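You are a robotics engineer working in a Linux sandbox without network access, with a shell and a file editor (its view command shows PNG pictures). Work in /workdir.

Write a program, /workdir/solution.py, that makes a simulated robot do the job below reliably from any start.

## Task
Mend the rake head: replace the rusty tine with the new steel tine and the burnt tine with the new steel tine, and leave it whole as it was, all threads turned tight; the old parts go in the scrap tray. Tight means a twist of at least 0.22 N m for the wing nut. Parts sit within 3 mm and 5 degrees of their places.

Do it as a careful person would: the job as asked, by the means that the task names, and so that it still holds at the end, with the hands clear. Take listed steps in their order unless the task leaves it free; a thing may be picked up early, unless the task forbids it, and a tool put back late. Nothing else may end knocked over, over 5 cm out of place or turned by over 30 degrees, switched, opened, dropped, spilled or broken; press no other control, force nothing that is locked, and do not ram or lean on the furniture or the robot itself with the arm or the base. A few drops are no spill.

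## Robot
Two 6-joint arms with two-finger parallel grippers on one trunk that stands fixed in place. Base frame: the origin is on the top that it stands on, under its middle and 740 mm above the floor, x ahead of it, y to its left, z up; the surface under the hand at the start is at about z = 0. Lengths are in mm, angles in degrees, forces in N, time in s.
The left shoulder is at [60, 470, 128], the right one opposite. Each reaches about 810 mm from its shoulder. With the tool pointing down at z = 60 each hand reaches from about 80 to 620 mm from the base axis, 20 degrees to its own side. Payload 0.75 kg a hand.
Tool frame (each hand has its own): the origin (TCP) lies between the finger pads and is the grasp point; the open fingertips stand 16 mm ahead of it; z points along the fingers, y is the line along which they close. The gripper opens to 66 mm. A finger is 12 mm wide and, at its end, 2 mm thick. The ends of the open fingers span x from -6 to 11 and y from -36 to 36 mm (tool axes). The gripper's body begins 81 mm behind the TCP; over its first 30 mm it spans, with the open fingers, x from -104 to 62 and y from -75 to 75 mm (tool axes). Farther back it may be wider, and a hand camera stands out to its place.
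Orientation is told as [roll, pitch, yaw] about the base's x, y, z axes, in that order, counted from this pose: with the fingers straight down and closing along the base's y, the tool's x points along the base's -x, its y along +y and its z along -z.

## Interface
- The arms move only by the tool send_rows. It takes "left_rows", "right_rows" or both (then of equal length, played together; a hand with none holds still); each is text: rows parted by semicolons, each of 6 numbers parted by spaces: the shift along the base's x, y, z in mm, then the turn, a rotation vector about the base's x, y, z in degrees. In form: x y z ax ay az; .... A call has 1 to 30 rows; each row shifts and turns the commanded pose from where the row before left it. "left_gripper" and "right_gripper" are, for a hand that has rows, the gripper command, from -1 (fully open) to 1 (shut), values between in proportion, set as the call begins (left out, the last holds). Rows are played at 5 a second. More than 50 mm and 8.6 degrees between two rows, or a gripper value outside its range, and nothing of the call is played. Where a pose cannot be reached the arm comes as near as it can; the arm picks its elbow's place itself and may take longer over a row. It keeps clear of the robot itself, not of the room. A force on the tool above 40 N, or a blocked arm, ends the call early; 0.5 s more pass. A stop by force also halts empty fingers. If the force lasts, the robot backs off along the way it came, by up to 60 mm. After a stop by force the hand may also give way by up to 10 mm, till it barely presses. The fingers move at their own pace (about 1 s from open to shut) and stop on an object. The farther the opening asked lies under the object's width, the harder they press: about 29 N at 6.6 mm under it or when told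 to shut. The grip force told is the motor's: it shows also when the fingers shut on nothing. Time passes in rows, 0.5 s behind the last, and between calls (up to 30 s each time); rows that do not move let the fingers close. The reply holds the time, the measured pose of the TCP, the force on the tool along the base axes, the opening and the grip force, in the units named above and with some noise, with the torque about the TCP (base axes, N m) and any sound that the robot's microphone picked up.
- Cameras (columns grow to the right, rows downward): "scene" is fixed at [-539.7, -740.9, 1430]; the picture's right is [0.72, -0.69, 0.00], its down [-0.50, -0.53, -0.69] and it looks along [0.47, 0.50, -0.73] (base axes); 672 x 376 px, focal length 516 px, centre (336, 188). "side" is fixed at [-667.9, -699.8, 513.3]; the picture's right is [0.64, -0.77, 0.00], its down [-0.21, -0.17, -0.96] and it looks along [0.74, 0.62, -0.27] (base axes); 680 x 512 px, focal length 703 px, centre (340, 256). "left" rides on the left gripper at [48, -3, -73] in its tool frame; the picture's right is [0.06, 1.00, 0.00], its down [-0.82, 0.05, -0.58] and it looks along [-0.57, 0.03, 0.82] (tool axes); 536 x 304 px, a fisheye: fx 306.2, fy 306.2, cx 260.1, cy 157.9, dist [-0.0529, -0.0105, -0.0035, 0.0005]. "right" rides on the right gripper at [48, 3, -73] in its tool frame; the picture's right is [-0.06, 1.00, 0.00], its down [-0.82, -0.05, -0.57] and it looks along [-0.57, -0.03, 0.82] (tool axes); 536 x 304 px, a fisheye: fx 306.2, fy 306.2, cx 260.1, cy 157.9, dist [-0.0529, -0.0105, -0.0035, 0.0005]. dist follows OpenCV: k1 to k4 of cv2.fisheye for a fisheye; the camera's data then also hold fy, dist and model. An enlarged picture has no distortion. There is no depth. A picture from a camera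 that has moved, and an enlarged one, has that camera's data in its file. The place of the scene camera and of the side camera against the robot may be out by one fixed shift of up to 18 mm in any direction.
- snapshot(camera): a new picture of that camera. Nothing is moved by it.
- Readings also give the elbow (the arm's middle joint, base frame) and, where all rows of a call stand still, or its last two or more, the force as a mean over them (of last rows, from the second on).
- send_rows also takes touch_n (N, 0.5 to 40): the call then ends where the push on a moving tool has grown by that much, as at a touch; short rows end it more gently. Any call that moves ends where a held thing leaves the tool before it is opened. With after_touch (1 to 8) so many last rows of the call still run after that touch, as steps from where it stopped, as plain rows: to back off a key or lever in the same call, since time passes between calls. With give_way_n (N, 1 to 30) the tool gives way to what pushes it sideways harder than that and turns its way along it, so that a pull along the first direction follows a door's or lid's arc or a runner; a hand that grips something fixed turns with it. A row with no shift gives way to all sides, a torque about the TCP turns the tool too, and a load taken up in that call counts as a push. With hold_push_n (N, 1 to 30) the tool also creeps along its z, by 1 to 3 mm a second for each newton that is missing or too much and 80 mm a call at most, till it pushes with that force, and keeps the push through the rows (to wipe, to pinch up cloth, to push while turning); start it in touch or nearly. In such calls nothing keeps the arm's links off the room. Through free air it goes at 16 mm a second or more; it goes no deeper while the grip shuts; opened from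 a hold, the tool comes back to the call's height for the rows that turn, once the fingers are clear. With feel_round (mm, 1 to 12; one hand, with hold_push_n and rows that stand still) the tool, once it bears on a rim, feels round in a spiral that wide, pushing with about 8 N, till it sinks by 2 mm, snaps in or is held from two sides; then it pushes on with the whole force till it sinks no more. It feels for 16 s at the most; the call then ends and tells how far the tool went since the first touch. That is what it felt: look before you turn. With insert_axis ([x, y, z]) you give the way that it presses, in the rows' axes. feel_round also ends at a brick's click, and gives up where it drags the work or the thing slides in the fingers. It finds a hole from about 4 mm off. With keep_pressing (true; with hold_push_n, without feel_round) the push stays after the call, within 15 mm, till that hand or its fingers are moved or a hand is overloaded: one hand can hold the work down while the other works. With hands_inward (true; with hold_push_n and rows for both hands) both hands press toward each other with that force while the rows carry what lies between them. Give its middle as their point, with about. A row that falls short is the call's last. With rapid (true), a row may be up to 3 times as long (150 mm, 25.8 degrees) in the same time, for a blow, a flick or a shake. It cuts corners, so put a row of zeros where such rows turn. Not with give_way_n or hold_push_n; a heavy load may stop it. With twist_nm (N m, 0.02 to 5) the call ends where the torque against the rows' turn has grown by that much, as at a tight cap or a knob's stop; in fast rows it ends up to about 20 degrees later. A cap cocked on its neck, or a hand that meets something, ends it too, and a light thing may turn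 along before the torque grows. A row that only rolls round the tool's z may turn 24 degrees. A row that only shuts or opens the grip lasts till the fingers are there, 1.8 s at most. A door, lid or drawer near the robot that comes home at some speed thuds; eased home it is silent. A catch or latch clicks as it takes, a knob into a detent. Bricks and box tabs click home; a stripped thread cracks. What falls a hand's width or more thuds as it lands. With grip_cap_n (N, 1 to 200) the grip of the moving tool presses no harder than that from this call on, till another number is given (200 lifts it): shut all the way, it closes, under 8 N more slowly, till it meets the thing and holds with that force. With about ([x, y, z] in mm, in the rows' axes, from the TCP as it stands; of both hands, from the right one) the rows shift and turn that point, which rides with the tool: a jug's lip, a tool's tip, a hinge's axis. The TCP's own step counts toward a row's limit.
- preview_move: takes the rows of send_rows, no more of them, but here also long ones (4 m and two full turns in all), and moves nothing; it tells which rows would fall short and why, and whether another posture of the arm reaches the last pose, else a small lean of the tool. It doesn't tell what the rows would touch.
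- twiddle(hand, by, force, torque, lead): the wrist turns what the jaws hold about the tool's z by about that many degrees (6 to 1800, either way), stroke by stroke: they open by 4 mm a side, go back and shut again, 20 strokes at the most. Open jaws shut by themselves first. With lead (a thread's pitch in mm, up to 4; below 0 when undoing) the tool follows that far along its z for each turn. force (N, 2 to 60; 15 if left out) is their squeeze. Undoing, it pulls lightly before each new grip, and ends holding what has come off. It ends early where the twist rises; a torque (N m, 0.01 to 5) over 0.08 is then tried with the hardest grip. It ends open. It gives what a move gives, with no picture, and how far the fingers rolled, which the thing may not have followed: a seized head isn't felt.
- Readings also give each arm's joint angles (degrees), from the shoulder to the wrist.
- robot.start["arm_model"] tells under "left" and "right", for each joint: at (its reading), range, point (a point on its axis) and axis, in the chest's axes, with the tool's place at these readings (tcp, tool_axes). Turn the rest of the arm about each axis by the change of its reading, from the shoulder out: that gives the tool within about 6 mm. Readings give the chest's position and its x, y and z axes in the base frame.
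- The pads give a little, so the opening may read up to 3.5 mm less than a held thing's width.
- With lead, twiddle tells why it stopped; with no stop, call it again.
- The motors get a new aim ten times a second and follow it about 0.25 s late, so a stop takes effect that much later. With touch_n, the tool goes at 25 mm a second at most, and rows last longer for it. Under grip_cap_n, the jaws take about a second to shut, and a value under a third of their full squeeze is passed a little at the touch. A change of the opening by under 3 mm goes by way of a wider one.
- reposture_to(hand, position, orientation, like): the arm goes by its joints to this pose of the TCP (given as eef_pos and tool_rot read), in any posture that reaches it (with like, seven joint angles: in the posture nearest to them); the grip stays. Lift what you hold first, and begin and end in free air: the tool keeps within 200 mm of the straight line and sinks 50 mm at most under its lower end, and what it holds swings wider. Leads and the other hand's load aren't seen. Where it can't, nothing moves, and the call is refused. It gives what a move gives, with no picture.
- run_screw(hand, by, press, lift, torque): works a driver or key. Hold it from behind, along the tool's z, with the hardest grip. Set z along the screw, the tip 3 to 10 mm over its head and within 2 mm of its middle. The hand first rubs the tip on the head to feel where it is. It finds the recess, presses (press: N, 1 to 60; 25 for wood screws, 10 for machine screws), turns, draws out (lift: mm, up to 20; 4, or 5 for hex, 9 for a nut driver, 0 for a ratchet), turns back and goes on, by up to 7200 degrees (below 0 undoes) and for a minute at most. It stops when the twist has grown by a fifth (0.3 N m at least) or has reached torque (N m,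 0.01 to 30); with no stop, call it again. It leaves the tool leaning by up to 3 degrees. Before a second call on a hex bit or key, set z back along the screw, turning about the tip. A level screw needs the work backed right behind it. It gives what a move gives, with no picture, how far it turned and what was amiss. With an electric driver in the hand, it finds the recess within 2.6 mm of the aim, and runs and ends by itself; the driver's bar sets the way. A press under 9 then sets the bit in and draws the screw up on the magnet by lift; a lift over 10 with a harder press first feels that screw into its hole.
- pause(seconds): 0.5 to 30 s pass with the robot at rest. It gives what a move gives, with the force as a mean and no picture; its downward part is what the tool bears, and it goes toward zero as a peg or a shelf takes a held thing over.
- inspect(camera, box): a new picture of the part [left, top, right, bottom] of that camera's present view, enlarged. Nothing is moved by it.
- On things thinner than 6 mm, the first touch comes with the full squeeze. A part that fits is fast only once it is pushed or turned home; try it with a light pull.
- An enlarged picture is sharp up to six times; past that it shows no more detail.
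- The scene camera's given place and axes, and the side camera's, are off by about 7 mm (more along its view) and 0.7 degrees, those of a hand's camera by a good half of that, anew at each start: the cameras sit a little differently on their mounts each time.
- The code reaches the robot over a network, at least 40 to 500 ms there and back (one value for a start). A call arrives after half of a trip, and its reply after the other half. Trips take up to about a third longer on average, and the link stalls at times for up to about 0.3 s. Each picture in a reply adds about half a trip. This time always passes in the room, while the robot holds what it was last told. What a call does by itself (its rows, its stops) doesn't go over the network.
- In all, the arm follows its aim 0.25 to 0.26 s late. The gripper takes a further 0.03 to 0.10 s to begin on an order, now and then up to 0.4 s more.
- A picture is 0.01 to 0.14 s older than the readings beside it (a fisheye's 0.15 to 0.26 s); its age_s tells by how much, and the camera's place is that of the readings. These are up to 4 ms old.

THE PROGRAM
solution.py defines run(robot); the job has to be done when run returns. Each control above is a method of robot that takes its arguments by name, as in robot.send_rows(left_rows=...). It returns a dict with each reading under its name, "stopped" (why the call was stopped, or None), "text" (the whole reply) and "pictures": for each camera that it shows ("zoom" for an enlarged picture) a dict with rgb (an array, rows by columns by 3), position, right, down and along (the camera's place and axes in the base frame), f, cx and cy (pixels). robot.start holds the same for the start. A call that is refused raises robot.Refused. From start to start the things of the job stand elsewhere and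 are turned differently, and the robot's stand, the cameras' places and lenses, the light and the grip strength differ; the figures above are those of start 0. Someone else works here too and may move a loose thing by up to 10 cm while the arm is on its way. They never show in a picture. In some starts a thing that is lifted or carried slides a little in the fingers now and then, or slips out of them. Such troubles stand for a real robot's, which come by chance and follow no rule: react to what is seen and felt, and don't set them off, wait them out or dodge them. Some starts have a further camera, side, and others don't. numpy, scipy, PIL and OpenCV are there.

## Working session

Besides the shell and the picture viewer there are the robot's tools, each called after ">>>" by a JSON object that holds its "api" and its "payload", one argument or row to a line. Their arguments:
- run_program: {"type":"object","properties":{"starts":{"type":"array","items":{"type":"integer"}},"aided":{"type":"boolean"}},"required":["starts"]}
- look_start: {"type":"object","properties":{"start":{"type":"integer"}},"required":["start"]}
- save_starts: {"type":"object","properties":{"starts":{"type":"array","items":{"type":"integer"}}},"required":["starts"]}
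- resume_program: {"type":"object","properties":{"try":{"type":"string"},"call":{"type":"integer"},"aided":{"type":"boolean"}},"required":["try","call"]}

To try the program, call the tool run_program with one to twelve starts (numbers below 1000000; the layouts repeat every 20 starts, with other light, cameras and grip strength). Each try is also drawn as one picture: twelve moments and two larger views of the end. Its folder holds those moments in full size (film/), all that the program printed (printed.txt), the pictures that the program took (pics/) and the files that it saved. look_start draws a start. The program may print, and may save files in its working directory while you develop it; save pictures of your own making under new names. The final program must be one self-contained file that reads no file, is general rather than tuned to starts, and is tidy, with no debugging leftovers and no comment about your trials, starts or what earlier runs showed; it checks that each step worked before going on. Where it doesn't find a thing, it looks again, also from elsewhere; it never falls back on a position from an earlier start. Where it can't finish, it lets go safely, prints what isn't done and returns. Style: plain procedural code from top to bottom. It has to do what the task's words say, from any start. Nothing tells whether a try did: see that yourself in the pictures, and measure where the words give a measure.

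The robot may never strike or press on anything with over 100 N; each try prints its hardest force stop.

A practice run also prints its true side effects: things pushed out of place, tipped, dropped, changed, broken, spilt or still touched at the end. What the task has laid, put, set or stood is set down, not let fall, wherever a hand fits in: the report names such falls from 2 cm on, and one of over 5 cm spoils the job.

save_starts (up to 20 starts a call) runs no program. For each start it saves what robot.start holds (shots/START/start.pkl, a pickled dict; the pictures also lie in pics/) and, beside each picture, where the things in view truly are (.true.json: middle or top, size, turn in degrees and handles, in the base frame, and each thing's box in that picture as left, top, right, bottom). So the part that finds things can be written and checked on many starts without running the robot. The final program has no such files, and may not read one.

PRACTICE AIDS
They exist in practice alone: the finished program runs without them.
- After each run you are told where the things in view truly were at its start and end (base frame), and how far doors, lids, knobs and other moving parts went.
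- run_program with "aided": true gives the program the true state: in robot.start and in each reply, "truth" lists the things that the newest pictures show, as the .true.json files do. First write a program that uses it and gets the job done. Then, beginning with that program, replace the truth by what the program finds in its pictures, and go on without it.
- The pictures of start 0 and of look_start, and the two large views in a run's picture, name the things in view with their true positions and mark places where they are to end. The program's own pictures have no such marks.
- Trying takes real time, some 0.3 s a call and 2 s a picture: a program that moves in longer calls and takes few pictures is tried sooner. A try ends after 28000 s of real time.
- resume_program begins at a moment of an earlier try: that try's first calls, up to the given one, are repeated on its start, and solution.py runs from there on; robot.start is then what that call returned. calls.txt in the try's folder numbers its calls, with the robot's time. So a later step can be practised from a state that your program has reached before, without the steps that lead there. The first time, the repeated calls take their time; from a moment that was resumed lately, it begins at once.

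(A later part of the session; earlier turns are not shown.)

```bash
    grasps = [(hand, grasp) for hand in hands if (grasp := best_pose(hand, nut_grasps(nut), [nut])) is not None]
    require(grasps, 'a wing nut is out of reach')
    hand, grasp = grasps[0]
    reach_round_nut(hand, nut, grasp)
    held = inverse(nearest_nut_grasp(hand, nut)) @ pose_of(nut)
    grip(0, hand)
    expect(nut, holds(hand, NUT), 'the jaws missed a wing nut')
    note(nut, NUT, hand, held)
    lift(40, hand)
    see_held_nut(look(hand), nut)


def take_nut_off(y):
    hand, nut = nearest_hand(on_rake(y, 0)), ('nut', y)
    find_nut(nut)
    if whereabouts(nut) == 'rake':
        unscrew(hand, nut)
    elif whereabouts(nut) == 'table':
        pick_up_nut([hand, other(hand)], nut)
    park_nut(whereabouts(nut), nut)


def slip_nut_over(hand, nut, y):
    """Brings the nut in the hand over a stud, lowers it onto the start of the thread and lets go."""
    above = on_rake(y, STUD_TOP + 24 + NUT_GRIP)
    stand_aside(other(hand))
    travel(hand, rolled_most_nearly(hand, [pointing_down(above, yaw) for yaw in range(0, 360, 15)], 90))
    yaw = yaw_of(pose_of(nut))
    at = lambda height: {hand: carried_to(hand, nut, upright(on_rake(y, STUD_TOP + height), yaw))}
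    for _ in range(3):
        for last in (False, True):
            view = look(hand)
            see_held_nut(view, nut)
            require(anchor(view, 'rake', STUD, (0, y, STUD_TOP), NUT_SEAT) or not last, 'a stud does not show')
            settle(at(5 if last else 22), in_hand(hand, nut)[:3, 3], .4 if last else 1.2)
        move(at(-6 - press_depth(hand)), speed=3)
        for degrees in (-30, 30, 0):
            see_held_nut(look(hand), nut)
            if nut_height(nut) < STUD_TOP - NUT_SEAT - 3:
                grip(NUT_OPEN, hand)
                seated = upright((0, y, NUT_SEAT + 8), yaw_of(pose_of(nut)) - yaw_of(pose_of('rake')))
                return note(nut, NUT, 'rake', seated, [0, 0, 1, 0, 0, 0])
            roll(hand, degrees, 0, 0, ARM[hand]['command'])
        move(at(22), speed=8)
    require(False, 'a wing nut does not go onto its stud')


def twist_of(hand):
    return reading_of(hand, 'wrist_torque')[2]


def run_down(hand, nut):
    """Turns a nut down its stud till the twist rises; returns the twist that the wrist's own friction gives."""
    idle = []
    for count in range(1, 24):
        if stroke(hand, nut, -1, press_depth(hand) + 2 if nut_height(nut) > 6 else 2, twist_nm=.13):
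            return np.median(idle) if idle else .1
        idle.append(twist_of(hand))
        held = holds(hand, NUT)
        swing_back(hand, -1)
        if count % 3 == 1 or not held or nut_height(nut) < .8:
            centre_on_nut(hand, nut)
    return None


def tighten(hand, idle):
    """Turns on by small steps till the twist is safely over what the task asks."""
    twists = []
    while len(twists) < 2 or np.mean(twists[-2:]) < .31:
        require(len(twists) < 20 and opening_of(hand) > 30, 'a wing nut does not come tight')
        roll(hand, -3, 0, 0, ARM[hand]['command'])
        twists.append(twist_of(hand) - idle)
    grip(NUT_OPEN, hand)
    lift(35, hand)


def put_nut_on(y):
    hand, nut = nearest_hand(on_rake(y, 0)), ('nut', y)
    find_nut(nut)
    if whereabouts(nut) == 'table':
        pick_up_nut([hand, other(hand)], nut)
    if whereabouts(nut) in HANDS and (whereabouts(nut) != hand or tilt_of(THING[nut]['pose']) < 165):
        park_nut(whereabouts(nut), nut)
        pick_up_nut([hand], nut)
    if whereabouts(nut) == hand:
        slip_nut_over(hand, nut, y)
        centre_on_nut(hand, nut)
    else:
        reach_round_nut(hand, nut, rolled_most_nearly(hand, nut_grasps(nut), 60))
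    idle = run_down(hand, nut)
    if idle is not None:
        tighten(hand, idle)
        expect(nut, see_nut(look(hand), nut), 'a wing nut does not show on its stud')
    if idle is None or nut_height(nut) > 3.5:
        unscrew(hand, nut)
        require(False, 'a wing nut did not go down its stud')


E
cat > ../src/g_strip.py <<'E'
# ---------------------------------------------------------------- the keeper strip, which both hands carry by its ends

STRIP_OPEN = 46
STRIP_GRIP = 20  # the TCP's height over the strip's underside
END_HOLE = STUDS[-1]


def strip_grasps(pose, half=END_HOLE):
    """Each tool's pose at its end hole of a strip at this pose, with the camera looking inward."""
    return {hand: pointing_down(apply(pose, (0, half * side_of(hand), STRIP_GRIP)), yaw_of(pose) - 90 * side_of(hand))
            for hand in HANDS}


def strip_at(pose):
    """Each tool's pose with which the carried strip is at this pose."""
    grasps = strip_grasps(pose, norm(gap(pose_of('left end'), pose_of('right end'))[:3]) / 2)
    return {hand: grasps[hand] @ frame(UP * STRIP_GRIP - in_hand(hand, hand + ' end')[:3, 3]) for hand in HANDS}


def carried_strip():
    """The level pose of the carried strip."""
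    left, right = (pose_of(hand + ' end')[:3, 3] for hand in HANDS)
    return upright((left + right) / 2, heading(left - right) - 90)


def see_strip(hand):
    """Finds a hand's end of the strip: by its edges, and by its end hole or the stud in that."""
    y = END_HOLE * side_of(hand)
    if whereabouts('strip') == 'rake':
        view = look(hand)
        return strip_on_rake(view) and anchor(view, 'rake', STUD, (0, y, STUD_TOP), NUT_SEAT)
    view = look(hand, needed=['strip'])
    return view['good'] and anchor(view, 'strip', STRIP_HOLE, (0, y, STRIP_HEIGHT))


def strip_on_rake(view):
    points = apply(pose_of('rake'), [(x, y, NUT_SEAT) for x in (-9, 9) for y in range(-195, 196, 5)])
    return share_in(view, GREEN, points[norm(points - view['pose'][:3, 3]).argsort()[:50]]) > .7


def find_strip():
    """Finds the lost strip, on the rake or on the table."""
    last = pose_of('strip')[:3, 3]
    if strip_on_rake(look_down_on('left', on_rake(100, 0), 250)):
        return note('strip', STRIP, 'rake', frame(UP * STRIP_SEAT), [.5, .5, .1, 0, 0, .15])
    for view in views_round(last):
        before, seen = memory(), search(view, 'strip', STRIP, np.arange(-60, 61, 2))
        if seen is not None:
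            note('strip', STRIP, None, seen, [50, 50, 0, 0, 0, 20])
            if best_fit(view, ['strip'], [seen @ frame((0, y, 0)) for y in (0, -16, 16, -32, 32)]):
                return
        recall(before)
    require(False, 'the keeper strip is nowhere to be seen')


def see_held_strip(hand):
    """Finds anew how a hand holds its end of the strip; returns the picture."""
    loosen(hand + ' end', [.3, 1.5, 1.5, 1.5, .7, .5])
    view = look(hand, needed=[hand + ' end'])
    require(holds(hand, STRIP_END) and view['good'], 'the keeper strip does not show in the jaws')
    anchor(view, hand + ' end', STRIP_HOLE, (0, 0, STRIP_HEIGHT))
    return view


def pick_up_strip():
    if whereabouts('strip') == 'lost':
        find_strip()
    loosen('strip', [.5, .5, 0, 0, 0, .15] if whereabouts('strip') == 'rake' else [2, 2, 0, 0, 0, 1])
    for hand in HANDS:
        travel(hand, raised(strip_grasps(pose_of('strip'))[hand], 45), **jaws(STRIP_OPEN, hand))
        expect('strip', see_strip(hand), 'the keeper strip is not where it was')
    settle(strip_grasps(raised(pose_of('strip'), 26)), tolerance=1.5)
    require(not move(strip_grasps(pose_of('strip')), speed=7, free=True), 'a hand met something at the keeper strip')
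    expect('strip', all([see_strip(hand) for hand in HANDS]), 'the keeper strip is not between the jaws')
    settle(strip_grasps(pose_of('strip')))
    grip(0, *HANDS)
    expect('strip', all(holds(hand, STRIP_END) for hand in HANDS), 'the jaws missed the keeper strip')
    for hand in HANDS:
        end = pose_of('strip') @ upright((0, END_HOLE * side_of(hand), 0), 90 + 90 * side_of(hand))
        note(hand + ' end', STRIP_END, hand, inverse(pose_of(hand)) @ end, [1, 1, 1, 0, 0, 0])
    lose('strip')
    require(not lift(42, *HANDS, speed=4), 'the keeper strip does not come up')
    for hand in HANDS:
        see_held_strip(hand)


def carry_strip(*poses):
    """Carries the strip through some level poses, turning it by small steps."""
    stops = [carried_strip()]
    for pose in poses:
        start, step = stops[-1], gap(stops[-1], pose)
        count = int(abs(step[5]) / 5) + 1
        stops += [upright(start[:3, 3] + step[:3] * f, yaw_of(start) + step[5] * f) for f in np.arange(1, count + 1) / count]
    require(not move(*map(strip_at, stops[1:]), speed=16), 'the keeper strip was stopped on its way')


def let_go_of_strip():
    grip(STRIP_OPEN, *HANDS)
    for hand in HANDS:
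        del THING[hand + ' end']
    lift(45, *HANDS)


def lay_strip_down():
    place, start = strip_place(), carried_strip()
    height = max(start[2, 3], STUD_TOP + 14 if start[2, 3] > 100 else 0)
    carry_strip(raised(start, height - start[2, 3]), raised(place, height), raised(place, 25))
    for hand in HANDS:
        see_held_strip(hand)
    set_down(strip_at(place))
    require(all(holds(hand, STRIP_END) for hand in HANDS), 'the keeper strip has left the jaws')
    note('strip', STRIP, None, place, [3, 3, 0, 0, 0, 1])
    let_go_of_strip()
    expect('strip', all([see_strip(hand) for hand in HANDS]), 'the keeper strip does not lie where it was put')


def take_strip_off():
    if 'left end' not in THING:
        pick_up_strip()
    lay_strip_down()


def put_strip_on():
    if 'left end' not in THING:
        pick_up_strip()
    over = lambda x, y, z: pose_of('rake') @ frame((x, y, z))
    pressed = lambda pose: {hand: raised(tool, -press_depth(hand)) for hand, tool in strip_at(pose).items()}
    ends = lambda: np.array([pose_of(hand + ' end')[2, 3] for hand in HANDS]) - pose_of('rake')[2, 3]
    if ends().min() < 100:
        carry_strip(raised(strip_place(), 45), raised(strip_place(), STUD_TOP + 14))
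    for x, y in ((0, 0), (0, 0), (1, 0), (-1, 0), (0, 1), (0, -1)):
        carry_strip(over(-45, 0, STUD_TOP + 14))
        loosen('rake', [.4, .4, .05, 0, 0, .08])
        for hand in HANDS:
            anchor(see_held_strip(hand), 'rake', STUD, (0, END_HOLE * side_of(hand), STUD_TOP), STRIP_SEAT)
        carry_strip(over(x, y, STUD_TOP + 12))
        for hand in HANDS:
            see_held_strip(hand)
        settle(strip_at(over(x, y, STUD_TOP + 6)), UP * STRIP_GRIP, .4)
        move(pressed(over(x, y, STUD_TOP - 3)), speed=3)
        if ends().max() < STUD_TOP - 2:
            move(pressed(over(0, 0, STRIP_SEAT)), speed=4)
        for hand in HANDS:
            see_held_strip(hand)
        if ends().max() < STRIP_SEAT + 4:
            break
        move(strip_at(over(x, y, STUD_TOP + 14)), speed=5)
    else:
        require(False, 'the keeper strip does not go over the studs')
    note('strip', STRIP, 'rake', frame(UP * STRIP_SEAT), [.5, .5, .1, 0, 0, .15])
    let_go_of_strip()
    expect('strip', all([see_strip(hand) for hand in HANDS]), 'the keeper strip does not lie on the tines')


E
cat > ../src/h_tines.py <<'E'
# ---------------------------------------------------------------- the tines

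TINE_OPEN = 28
TINE_RISE = TINE_LENGTH - HEAD_HEIGHT  # how far a seated tine rises before its tip is out
NECK = 5                               # how far below its top a tine is held
BLOCK_HEADS = [(x, y, 127) for x in (-25, 25) for y in (-28, 28)]
BLOCK_TOP = 72


def tine_yaw(hand):
    """The heading with the fingers on either side of the row of studs, and the camera toward the shoulder."""
    return yaw_of(pose_of('rake')) - 90 * side_of(hand)


def tine_grasp(hand, head, lean):
    return pointing_down(head - UP * (5.5 - lean / 16), tine_yaw(hand), lean) @ frame(-PINCH)


def lean_at(hand, y):
    """The least lean with which a hand reaches high enough to draw a tine through a hole of the rake."""
    top = on_rake(y, STRIP_SEAT + TINE_RISE + 16)
    return next((lean for lean in range(0, 46, 2) if posture_for(hand, tine_grasp(hand, top, lean)) is not None), 90)


def head_colours():
    """The colour of each tine's head, from the picture that sees it from most nearly above."""
    best = {y: (0, None) for y in TINE_HOLES}
    disc = np.array([[(x, y, 0) for x in range(-3, 4)] for y in range(-3, 4)])
    for hand in HANDS:
        view = look_down_on(hand, on_rake(100 * side_of(hand), 0), 250)
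        for y in TINE_HOLES:
            pixels = project(view, on_rake(y, STRIP_SEAT) + disc)
            steepness = unit(view['pose'][:3, 3] - on_rake(y, STRIP_SEAT))[2]
            if (pixels > 0).all() and (pixels < view['size'] - 1).all() and steepness > best[y][0]:
                best[y] = steepness, np.median(sample(view['rgb'], pixels), (0, 1))
    return {y: colour for y, (_, colour) in best.items() if colour is not None}


def find_bad_tines():
    """Notes the rusty tine and the burnt one; returns their holes."""
    colours = head_colours()
    brightness = {y: colour.mean() for y, colour in colours.items()}
    redness = {y: chroma(colour) @ (1, -1) for y, colour in colours.items()}
    burnt = min(colours, key=brightness.get)
    rusty = max((y for y in colours if y != burnt), key=redness.get)
    require(brightness[burnt] < .7 * np.median(list(brightness.values()))
            and redness[rusty] > np.median(list(redness.values())) + .25, 'the bad tines cannot be told from the good')
    note('rusty tine', TINE, 'rake', frame((0, rusty, STRIP_SEAT)))
    note('burnt tine', TINE, 'rake', frame((0, burnt, STRIP_SEAT)))
    return rusty, burnt


def see_held_tine(view, name, floor=-1):
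    """Finds how a tine hangs in the jaws, in which it swings easily."""
    hand, held = view['hand'], THING[name]['pose']
    swings = sorted((swing for swing in range(-96, 97, 8) if abs(pitch_of(held) + swing) < 96), key=abs)
    guesses = [pose_of(hand) @ pose for pose in pitched(held, -NECK, swings)]
    require(holds(hand, TINE) and see(view, name, guesses, [1.2, .4, 1.8, .8, 2.5, 0], floor), 'a tine does not show in the jaws')


def see_standing_tine(view, name):
    """A tine may lean in the block; in the rake it stands true and tells the filter where that is."""
    if whereabouts(name) == 'rake':
        return anchor(view, name, TINE, (0, 0, 0), BEAM_TOP - 1)
    return see(view, name, [pose_of(name)], [2, 2, 0, 2.5, 2.5, 0], BLOCK_TOP)


def see_lying_tine(view, name, spread=2.5):
    pose = pose_of(name)
    return see(view, name, [pose @ frame(UP * shift) for shift in (0, -spread * 2, spread * 2)], [spread] * 3 + [3, 3, 0])


def find_tine(name):
    if whereabouts(name) == 'lost':
        find_again(name, [('rake', [frame((0, y, STRIP_SEAT))], BEAM_TOP - 1) for y in TINE_HOLES]
                   + [('block', [frame(head)], BLOCK_TOP) for head in BLOCK_HEADS])


def choose_new_tine(hand, name):
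    """Notes one of the tines that stand in the block."""
    loosen('block', [2, 2, 0, 0, 0, 1])
    view = look_down_on(hand, pose_of('block')[:3, 3], 235)
    if view['share'].get('block', 0) < .45:
        require(any(find_block(view) for view in views_round(pose_of('block')[:3, 3])), 'the new tines are not to be seen')
        view = look_down_on(hand, pose_of('block')[:3, 3], 235)
    pose = spot(view, TINE, [pose_of('block') @ frame(head) for head in BLOCK_HEADS], [2.5, 2.5, 0, 2.5, 2.5, 0], BLOCK_TOP)
    require(pose is not None, 'there is no new tine in the block')
    note(name, TINE, 'block', inverse(pose_of('block')) @ pose)


def draw_tine(hand, name, lean):
    """Grips the head of a standing tine and draws it straight up out of its hole."""
    require(lean < 90, 'a tine is out of reach')
    grasp, in_rake = lambda: tine_grasp(hand, pose_of(name)[:3, 3], lean), whereabouts(name) == 'rake'
    stand_aside(other(hand))
    travel(hand, raised(grasp(), 45), **jaws(TINE_OPEN, hand))
    seen = see_standing_tine(look(hand), name)
    settle({hand: raised(grasp(), 18)}, PINCH, 1.2)
    expect(name, see_standing_tine(look(hand), name) or seen, 'a tine is not where it was')
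    require(not move({hand: grasp()}, speed=6, free=True), 'a hand met something at a tine')
    settle({hand: grasp()}, PINCH, .8)
    grip(0, hand)
    expect(name, holds(hand, TINE), 'the jaws missed a tine')
    note(name, TINE, hand, inverse(grasp()) @ upright(pose_of(name)[:3, 3], tine_yaw(hand)))
    goal = raised(pose_of(hand), TINE_RISE + 14 if in_rake else 55)
    move({hand: goal}, speed=7)
    require(holds(hand, TINE) and pose_of(hand)[2, 3] > goal[2, 3] - 8, 'a tine does not come out')
    if in_rake:
        loosen('rake', [.5, .5, .05, 0, 0, .1])
        move({hand: frame(pose_of('rake')[:3, 0] * -70) @ goal})


def lying_grasps(name, height=0):
    pose = pose_of(name)
    return [pointing_down(apply(pose, -UP * NECK) + UP * height, heading(pose[:, 2]) + flip) @ frame(-PINCH) for flip in (0, 180)]


def pick_up_tine(hands, name):
    """Takes a lying tine by its head with the first of these hands that reaches it, and lifts it till it hangs."""
    grasps = [(hand, grasp) for hand in hands if (grasp := best_pose(hand, lying_grasps(name), [name], 110)) is not None]
    require(grasps, 'a tine is out of reach')
    hand, first = grasps[0]
    grasp = lambda height=0: min(lying_grasps(name, height), key=lambda pose: norm(gap(first, pose)[3:]))
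    stand_aside(other(hand))
    travel(hand, grasp(60), **jaws(TINE_OPEN, hand))
    for height in (22, 0):
        expect(name, see_lying_tine(look(hand), name), 'a tine is not where it lay')
        settle({hand: grasp(height)}, PINCH, 1)
    held = inverse(grasp()) @ pose_of(name)
    grip(0, hand)
    expect(name, holds(hand, TINE), 'the jaws missed a tine')
    note(name, TINE, hand, frame(apply(held, -UP * NECK) - UP * NECK, DOWN))
    lift(110, hand, speed=10)
    see_held_tine(look(hand), name)


def arc_down(name, place):
    """The upright tool's poses in which a tine, its tip on a surface, turns in the jaws till it lies along a place's x."""
    held, length = THING[name]['pose'], TINE_LENGTH - NECK
    way = -1 if pitch_of(held) < -10 else 1
    return [place @ frame((length * np.sin(slant) - 52 * way, 0, length * np.cos(slant)), DOWN) @ frame(-apply(held, -UP * NECK))
            for slant in np.linspace(pitch_of(held), 86 * way, 9) * RAD]


def bring_tine_over(hand, name, places, leave_out=()):
    """Takes the tine in the hand to the best of some places for laying it down; returns that and a picture from there."""
    ends = [raised(arc_down(name, place)[-1], 110) for place in places]
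    end = best_pose(hand, ends, leave_out)
    require(end is not None, 'there is no way to lay a tine down')
    place, held = next(place for place, pose in zip(places, ends) if pose is end), THING[name]['pose']
    note(name, TINE, hand, pitched(held, -NECK, [-pitch_of(held)])[0])
    travel(hand, raised(arc_down(name, place)[0], 55))
    view = look(hand)
    see_held_tine(view, name)
    return place, view


def lay_tine_down(hand, name, place):
    """Stands the tine's tip on the surface, lowers its head and lets go; returns a picture from above."""
    arc = arc_down(name, place)
    require(not move({hand: raised(arc[0], 12)}, free=True), 'a tine was stopped on its way')
    move({hand: raised(arc[0], -press_depth(hand))}, speed=3)
    offset = np.clip(pose_of(hand)[2, 3] - arc[0][2, 3], -4, 6) - 1
    move(*[{hand: raised(pose, offset)} for pose in arc[1:]], speed=7)
    require(holds(hand, TINE), 'a tine has left the jaws')
    head = apply(pose_of(name), -UP * NECK)
    way = np.sign((head - place[:3, 3]) @ place[:3, 0])
    grip(TINE_OPEN, hand)
    put(name, None, frame((*head[:2], place[2, 3] + 6.7), place[:3, :3] @ rot((0, 87.5 * way, 0))) @ frame(UP * NECK))
    lift(60, hand)
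    return look_down_on(hand, place[:3, 3], 200)


def lay_tine_aside(hand, name):
    place = parking_place(hand, np.array([100., 0, 0]))
    place = bring_tine_over(hand, name, [upright(place, yaw) for yaw in (90, -90)])[0]
    expect(name, see_lying_tine(lay_tine_down(hand, name, place), name, 4), 'a tine does not lie where it was put')


def fetch_tine(hand, name, lean):
    """Gets a tine into a hand from wherever it is."""
    if whereabouts(name) in ('rake', 'block'):
        draw_tine(hand, name, lean_at(hand, THING[name]['pose'][1, 3]) if whereabouts(name) == 'rake' else lean)
    if whereabouts(name) == 'table':
        pick_up_tine([hand, other(hand)], name)
    if whereabouts(name) == other(hand):
        lay_tine_aside(other(hand), name)
        pick_up_tine([hand], name)


def tray_in_place(view):
    square = [(x, y, 16) for x in range(-66, 67, 6) for y in range(-66, 67, 6) if max(abs(x), abs(y)) > 55]
    return share_in(view, RED, apply(pose_of('tray'), square)) > .9


def in_tray(name):
    ends = apply(inverse(pose_of('tray')) @ pose_of(name), [(0, 0, 0), (0, 0, -TINE_LENGTH)])
    return whereabouts(name) == 'table' and np.abs(ends[:, :2]).max() < 80 and ends[:, 2].max() < 30


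def see_tray():
    require(any(map(find_tray, views_round(pose_of('tray')[:3, 3]))), 'the scrap tray is not to be seen')


def scrap_tine(name, aside):
    """Lays an old tine in the scrap tray, so far aside from its middle."""
    hand = nearest_hand(pose_of('tray')[:3, 3])
    if whereabouts(name) == 'lost':
        see_tray()
        find_tine(name)
    if not in_tray(name):
        fetch_tine(hand, name, 0)
        see_held_tine(look(hand), name)
        see_tray()
        middle = pose_of('tray') @ frame((aside, 0, TRAY_FLOOR))
        place, view = bring_tine_over(hand, name, [middle @ upright((0, 0, 0), yaw) for yaw in (90, -90)], ['tray'])
        require(tray_in_place(view), 'the scrap tray is not where it was')
        view = lay_tine_down(hand, name, place)
        expect(name, tray_in_place(view) and see_lying_tine(view, name, 4) and in_tray(name), 'an old tine does not lie in the tray')
    put(name, 'tray', pose_of(name))


def insert_tine(hand, name, y):
    """Threads the tine in the hand through a hole of the rake, seats it and lets go."""
    at = lambda x, rise: {hand: carried_to(hand, name, upright(apply(pose_of('rake'), (x, y, STRIP_SEAT + rise)), tine_yaw(hand)))}
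    tip = lambda: apply(THING[name]['pose'], -UP * TINE_LENGTH)
    stand_aside(other(hand))
    travel(hand, at(-55, TINE_RISE + 13)[hand])
    see_held_tine(look(hand), name)
    for _ in range(4):
        require(not move(at(-11, TINE_RISE + 12), free=True), 'a new tine was stopped on its way')
        look(hand)
        view = take(hand, apply(pose_of(name), -UP * 40), 200)
        see_held_tine(view, name)
        require(anchor(view, 'rake', BEAM_HOLE, (0, y, BEAM_TOP)), 'the empty hole does not show')
        settle(at(0, TINE_RISE + 5), tip(), .6)
        move(at(0, TINE_RISE - 9 - press_depth(hand)), speed=3)
        see_held_tine(take(hand, apply(pose_of(name), -UP * 40), 200), name, BEAM_TOP)
        sunk = apply(pose_of(hand), tip()) - on_rake(y, BEAM_TOP)
        if sunk[2] < -5 and norm(sunk[:2]) < 4:
            break
        lift(25, hand, speed=6)
    else:
        require(False, 'a new tine does not go into its hole')
    move(at(0, -press_depth(hand)), speed=7)
    require(holds(hand, TINE) and pose_of(name)[2, 3] < on_rake(y, STRIP_SEAT + 8)[2], 'a new tine does not go home')
    grip(TINE_OPEN, hand)
    note(name, TINE, 'rake', frame((0, y, STRIP_SEAT)))
    lift(45, hand)
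    expect(name, see_standing_tine(look(hand), name), 'a new tine does not show in its hole')


def fit_tine(hand, name, y):
    """Puts a new tine into a hole of the rake."""
    if name not in THING:
        choose_new_tine(hand, name)
    find_tine(name)
    if whereabouts(name) != 'rake' or THING[name]['pose'][1, 3] != y:
        fetch_tine(hand, name, lean_at(hand, y))
        insert_tine(hand, name, y)


E
cat > ../src/y_run.py <<'E'
# ---------------------------------------------------------------- the job

def lower_and_release(hand):
    """Puts whatever a hand has got hold of in an unknown way down on the table."""
    place = parking_place(hand, pose_of(hand)[:3, 3])
    tool = best_pose(hand, [pointing_down(place + UP * 20, yaw) for yaw in range(0, 360, 30)], clear=110)
    require(tool is not None, 'there is no room to put a part down')
    travel(hand, raised(tool, 110))
    move({hand: tool}, speed=5, touch_n=15)
    grip(66, hand)


def regain_footing():
    """After a trouble: notes what has left the jaws, lets go of what is not being carried, and backs off."""
    if 'left end' in THING and not all(holds(hand, STRIP_END) for hand in HANDS):
        note('strip', STRIP, None, carried_strip())
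        lose('strip')
        for hand in HANDS:
            if holds(hand, STRIP_END):
                move({hand: raised(pose_of(hand), STRIP_GRIP - pose_of(hand)[2, 3])}, speed=5, touch_n=12)
        let_go_of_strip()
    for hand in HANDS:
        unsettle(hand, 2)
        for name in carried_by(hand):
            if not holds(hand, THING[name]['shape']):
                if opening_of(hand) > 3:
                    lower_and_release(hand)
                lose(name)
        if not carried_by(hand):
            grip(np.clip(opening_of(hand) + 16, TINE_OPEN, 66), hand)
        if 'left end' not in THING and pose_of(hand)[2, 3] < 185:
            lift(35, hand, speed=7)


def attempt(step, *arguments):
    """Runs a step; after a trouble it is taken up again from the state that things are in then."""
    for tries in range(6):
        try:
            if tries:
                regain_footing()
            return step(*arguments)
        except (RuntimeError, WORLD['robot'].Refused) as trouble:
            complaint = str(trouble)
            print('trouble:', complaint)
    raise RuntimeError(complaint)


def empty_hands():
    if 'left end' in THING:
        lay_strip_down()
    for hand in HANDS:
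        for name in carried_by(hand):
            (park_nut if THING[name]['shape'] is NUT else lay_tine_aside)(hand, name)


def withdraw():
    for hand in HANDS:
        stand_aside(hand)


def mend(to_do):
    """Does the job, and strikes each of its stages off the list when that is done."""
    attempt(survey)
    for y in STUDS:
        attempt(take_nut_off, y)
    attempt(take_strip_off)
    rusty, burnt = attempt(find_bad_tines)
    hand = nearest_hand(pose_of('block')[:3, 3])

    attempt(scrap_tine, 'rusty tine', 22)
    attempt(fit_tine, hand, 'first new tine', rusty)
    to_do.pop(0)

    attempt(scrap_tine, 'burnt tine', -22)
    if lean_at(hand, burnt) <= 14:
        attempt(fit_tine, hand, 'second new tine', burnt)
    else:  # the hand at the block is too far from this hole, so the other one passes the first tine on
        attempt(fit_tine, other(hand), 'first new tine', burnt)
        attempt(fit_tine, hand, 'second new tine', rusty)
    to_do.pop(0)

    attempt(put_strip_on)
    to_do.pop(0)
    for y in STUDS:
        attempt(put_nut_on, y)
    to_do.pop(0)


def run(robot):
    to_do = ['replacing the rusty tine', 'replacing the burnt tine', 'putting the keeper strip back', 'tightening the wing nuts']
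    set_up(robot)
    for stage, arguments in ((mend, [to_do]), (attempt, [empty_hands]), (attempt, [withdraw])):
        try:
            stage(*arguments)
        except RuntimeError as trouble:
            print('giving up:', trouble)
            attempt(regain_footing)
    print('Not done: %s.' % ', '.join(to_do) if to_do else 'The rake head is mended.')
E
python3 - <<'E'
from ed import *
sub(E,'''# ---------------------------------------------------------------- holding things

''','''# ---------------------------------------------------------------- holding things

PINCH = np.array([2.8, 0, 11])  # the point of the tool at which the very tips of the fingers hold a thing


''')
E
cat t5.py
```

```text
# kinematic dry run: perfect robot, perfect sight, to catch plain errors and planning failures
from off import *
import off,traceback
g=off.__dict__
class Fake:
    def __init__(s,st): s.start=pickle.load(open(f'/workdir/shots/{st}/start.pkl','rb'));s.r=dict(s.start);s.n=0;s.rows=0;s.tw=0
    def send_rows(s,**k):
      r=dict(s.r,stopped=None);s.n+=1
      for h in HANDS:
        if h+'_rows' not in k: continue
        T=ARM[h]['command'].copy();q=ARM[h]['angles'];c=q
        for row in k[h+'_rows'].split(';'):
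            v=np.array(row.split(),float);s.rows+=1
            assert norm(v[:3])<=50 and (norm(v[3:])<=8.6 or (norm(v[3:])<=24 and norm(np.cross(unit(v[3:]),T[:3,2]))<.01)),v
            T=frame(T[:3,3]+v[:3],rot(v[3:])@T[:3,:3]);c=angles_for(h,T,c);assert c is not None and (c>ARM[h]['limits'][:,0]).all() and (c<ARM[h]['limits'][:,1]).all(),c
            aim=c-[0,-.3,.5,0,-1.7,.3];band=np.array([.25,.8,.5,.1,.3,.2]);q=np.clip(q,aim-band,aim+band)
        T=kinematics(h,q)[0]
        r[h+'_eef_pos']=T[:3,3];r[h+'_tool_rot']=Rotation.from_matrix(T[:3,:3]@DOWN).as_euler('xyz',degrees=True);r[h+'_joint angles']=np.insert(q,2,0)
        if h+'_gripper' in k:
            w=33*(1-k[h+'_gripper']);o=s.r[h+'_gripper_width'];r[h+'_gripper_width']=w if w>1 else {54:38.5,46:28.5,28:12}.get(round(o),o)
        if 'twist_nm' in k:
            s.tw+=1
            if s.tw%4==0: r['stopped']='the torque grew'
        r[h+'_wrist_torque']=[0,0,.1 if 'twist_nm' in k else .5]
      s.r=r;return r
def setup(st,x0,y0,yaw=0):
    f=Fake(st);set_up(f)
    note('stand',STAND,None,upright((x0,y0,0),yaw));note('rake',RAKE,'stand',frame());note('strip',STRIP,'rake',frame((0,0,120)))
    for y in STUDS: note(('nut',y),NUT,'rake',frame((0,y,134)))
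    note('tray',TRAY,None,pose_of('stand')@frame((0,-365,0)));note('block',BLOCK,None,pose_of('stand')@frame((0,346,0)));return f
g.update(take=lambda h,*a,**k:dict(hand=h),look=lambda h,*a,**k:dict(hand=h,good=True),pinpoint=lambda *a,**k:.6,anchor=lambda *a,**k:True,find_tray=lambda *a,**k:True,fit=lambda *a,**k:True,survey=lambda:[travel(h,pointing_down((190,220*side_of(h),315))) for h in HANDS],set_up=lambda r:None)
def fb():
    for h in HANDS: look_down_on(h,on_rake(100*side_of(h),0),250)
    return -20,-100
g['find_bad_tines']=fb
PL=[];_pn=park_nut
def pn(h,n): _pn(h,n);PL.append(pose_of(n)[:2,3].round().tolist())
g['park_nut']=pn
g['nut_height']=lambda n:0
if __name__=='__main__':
  for st,x0,y0 in [(0,310,100),(4,310,0),(5,260,100),(6,260,50),(7,310,150),(11,260,0),(14,260,150)][int(sys.argv[1]):int(sys.argv[2])]:
    f=setup(st,x0,y0);t=time.time()
    print(x0,y0);PL.clear()
    try: off.run(f);print('ok',f.n,f.rows,round(time.time()-t),PL)
    except Exception: print(''.join(traceback.format_exc().splitlines(True)[-12:]))
```

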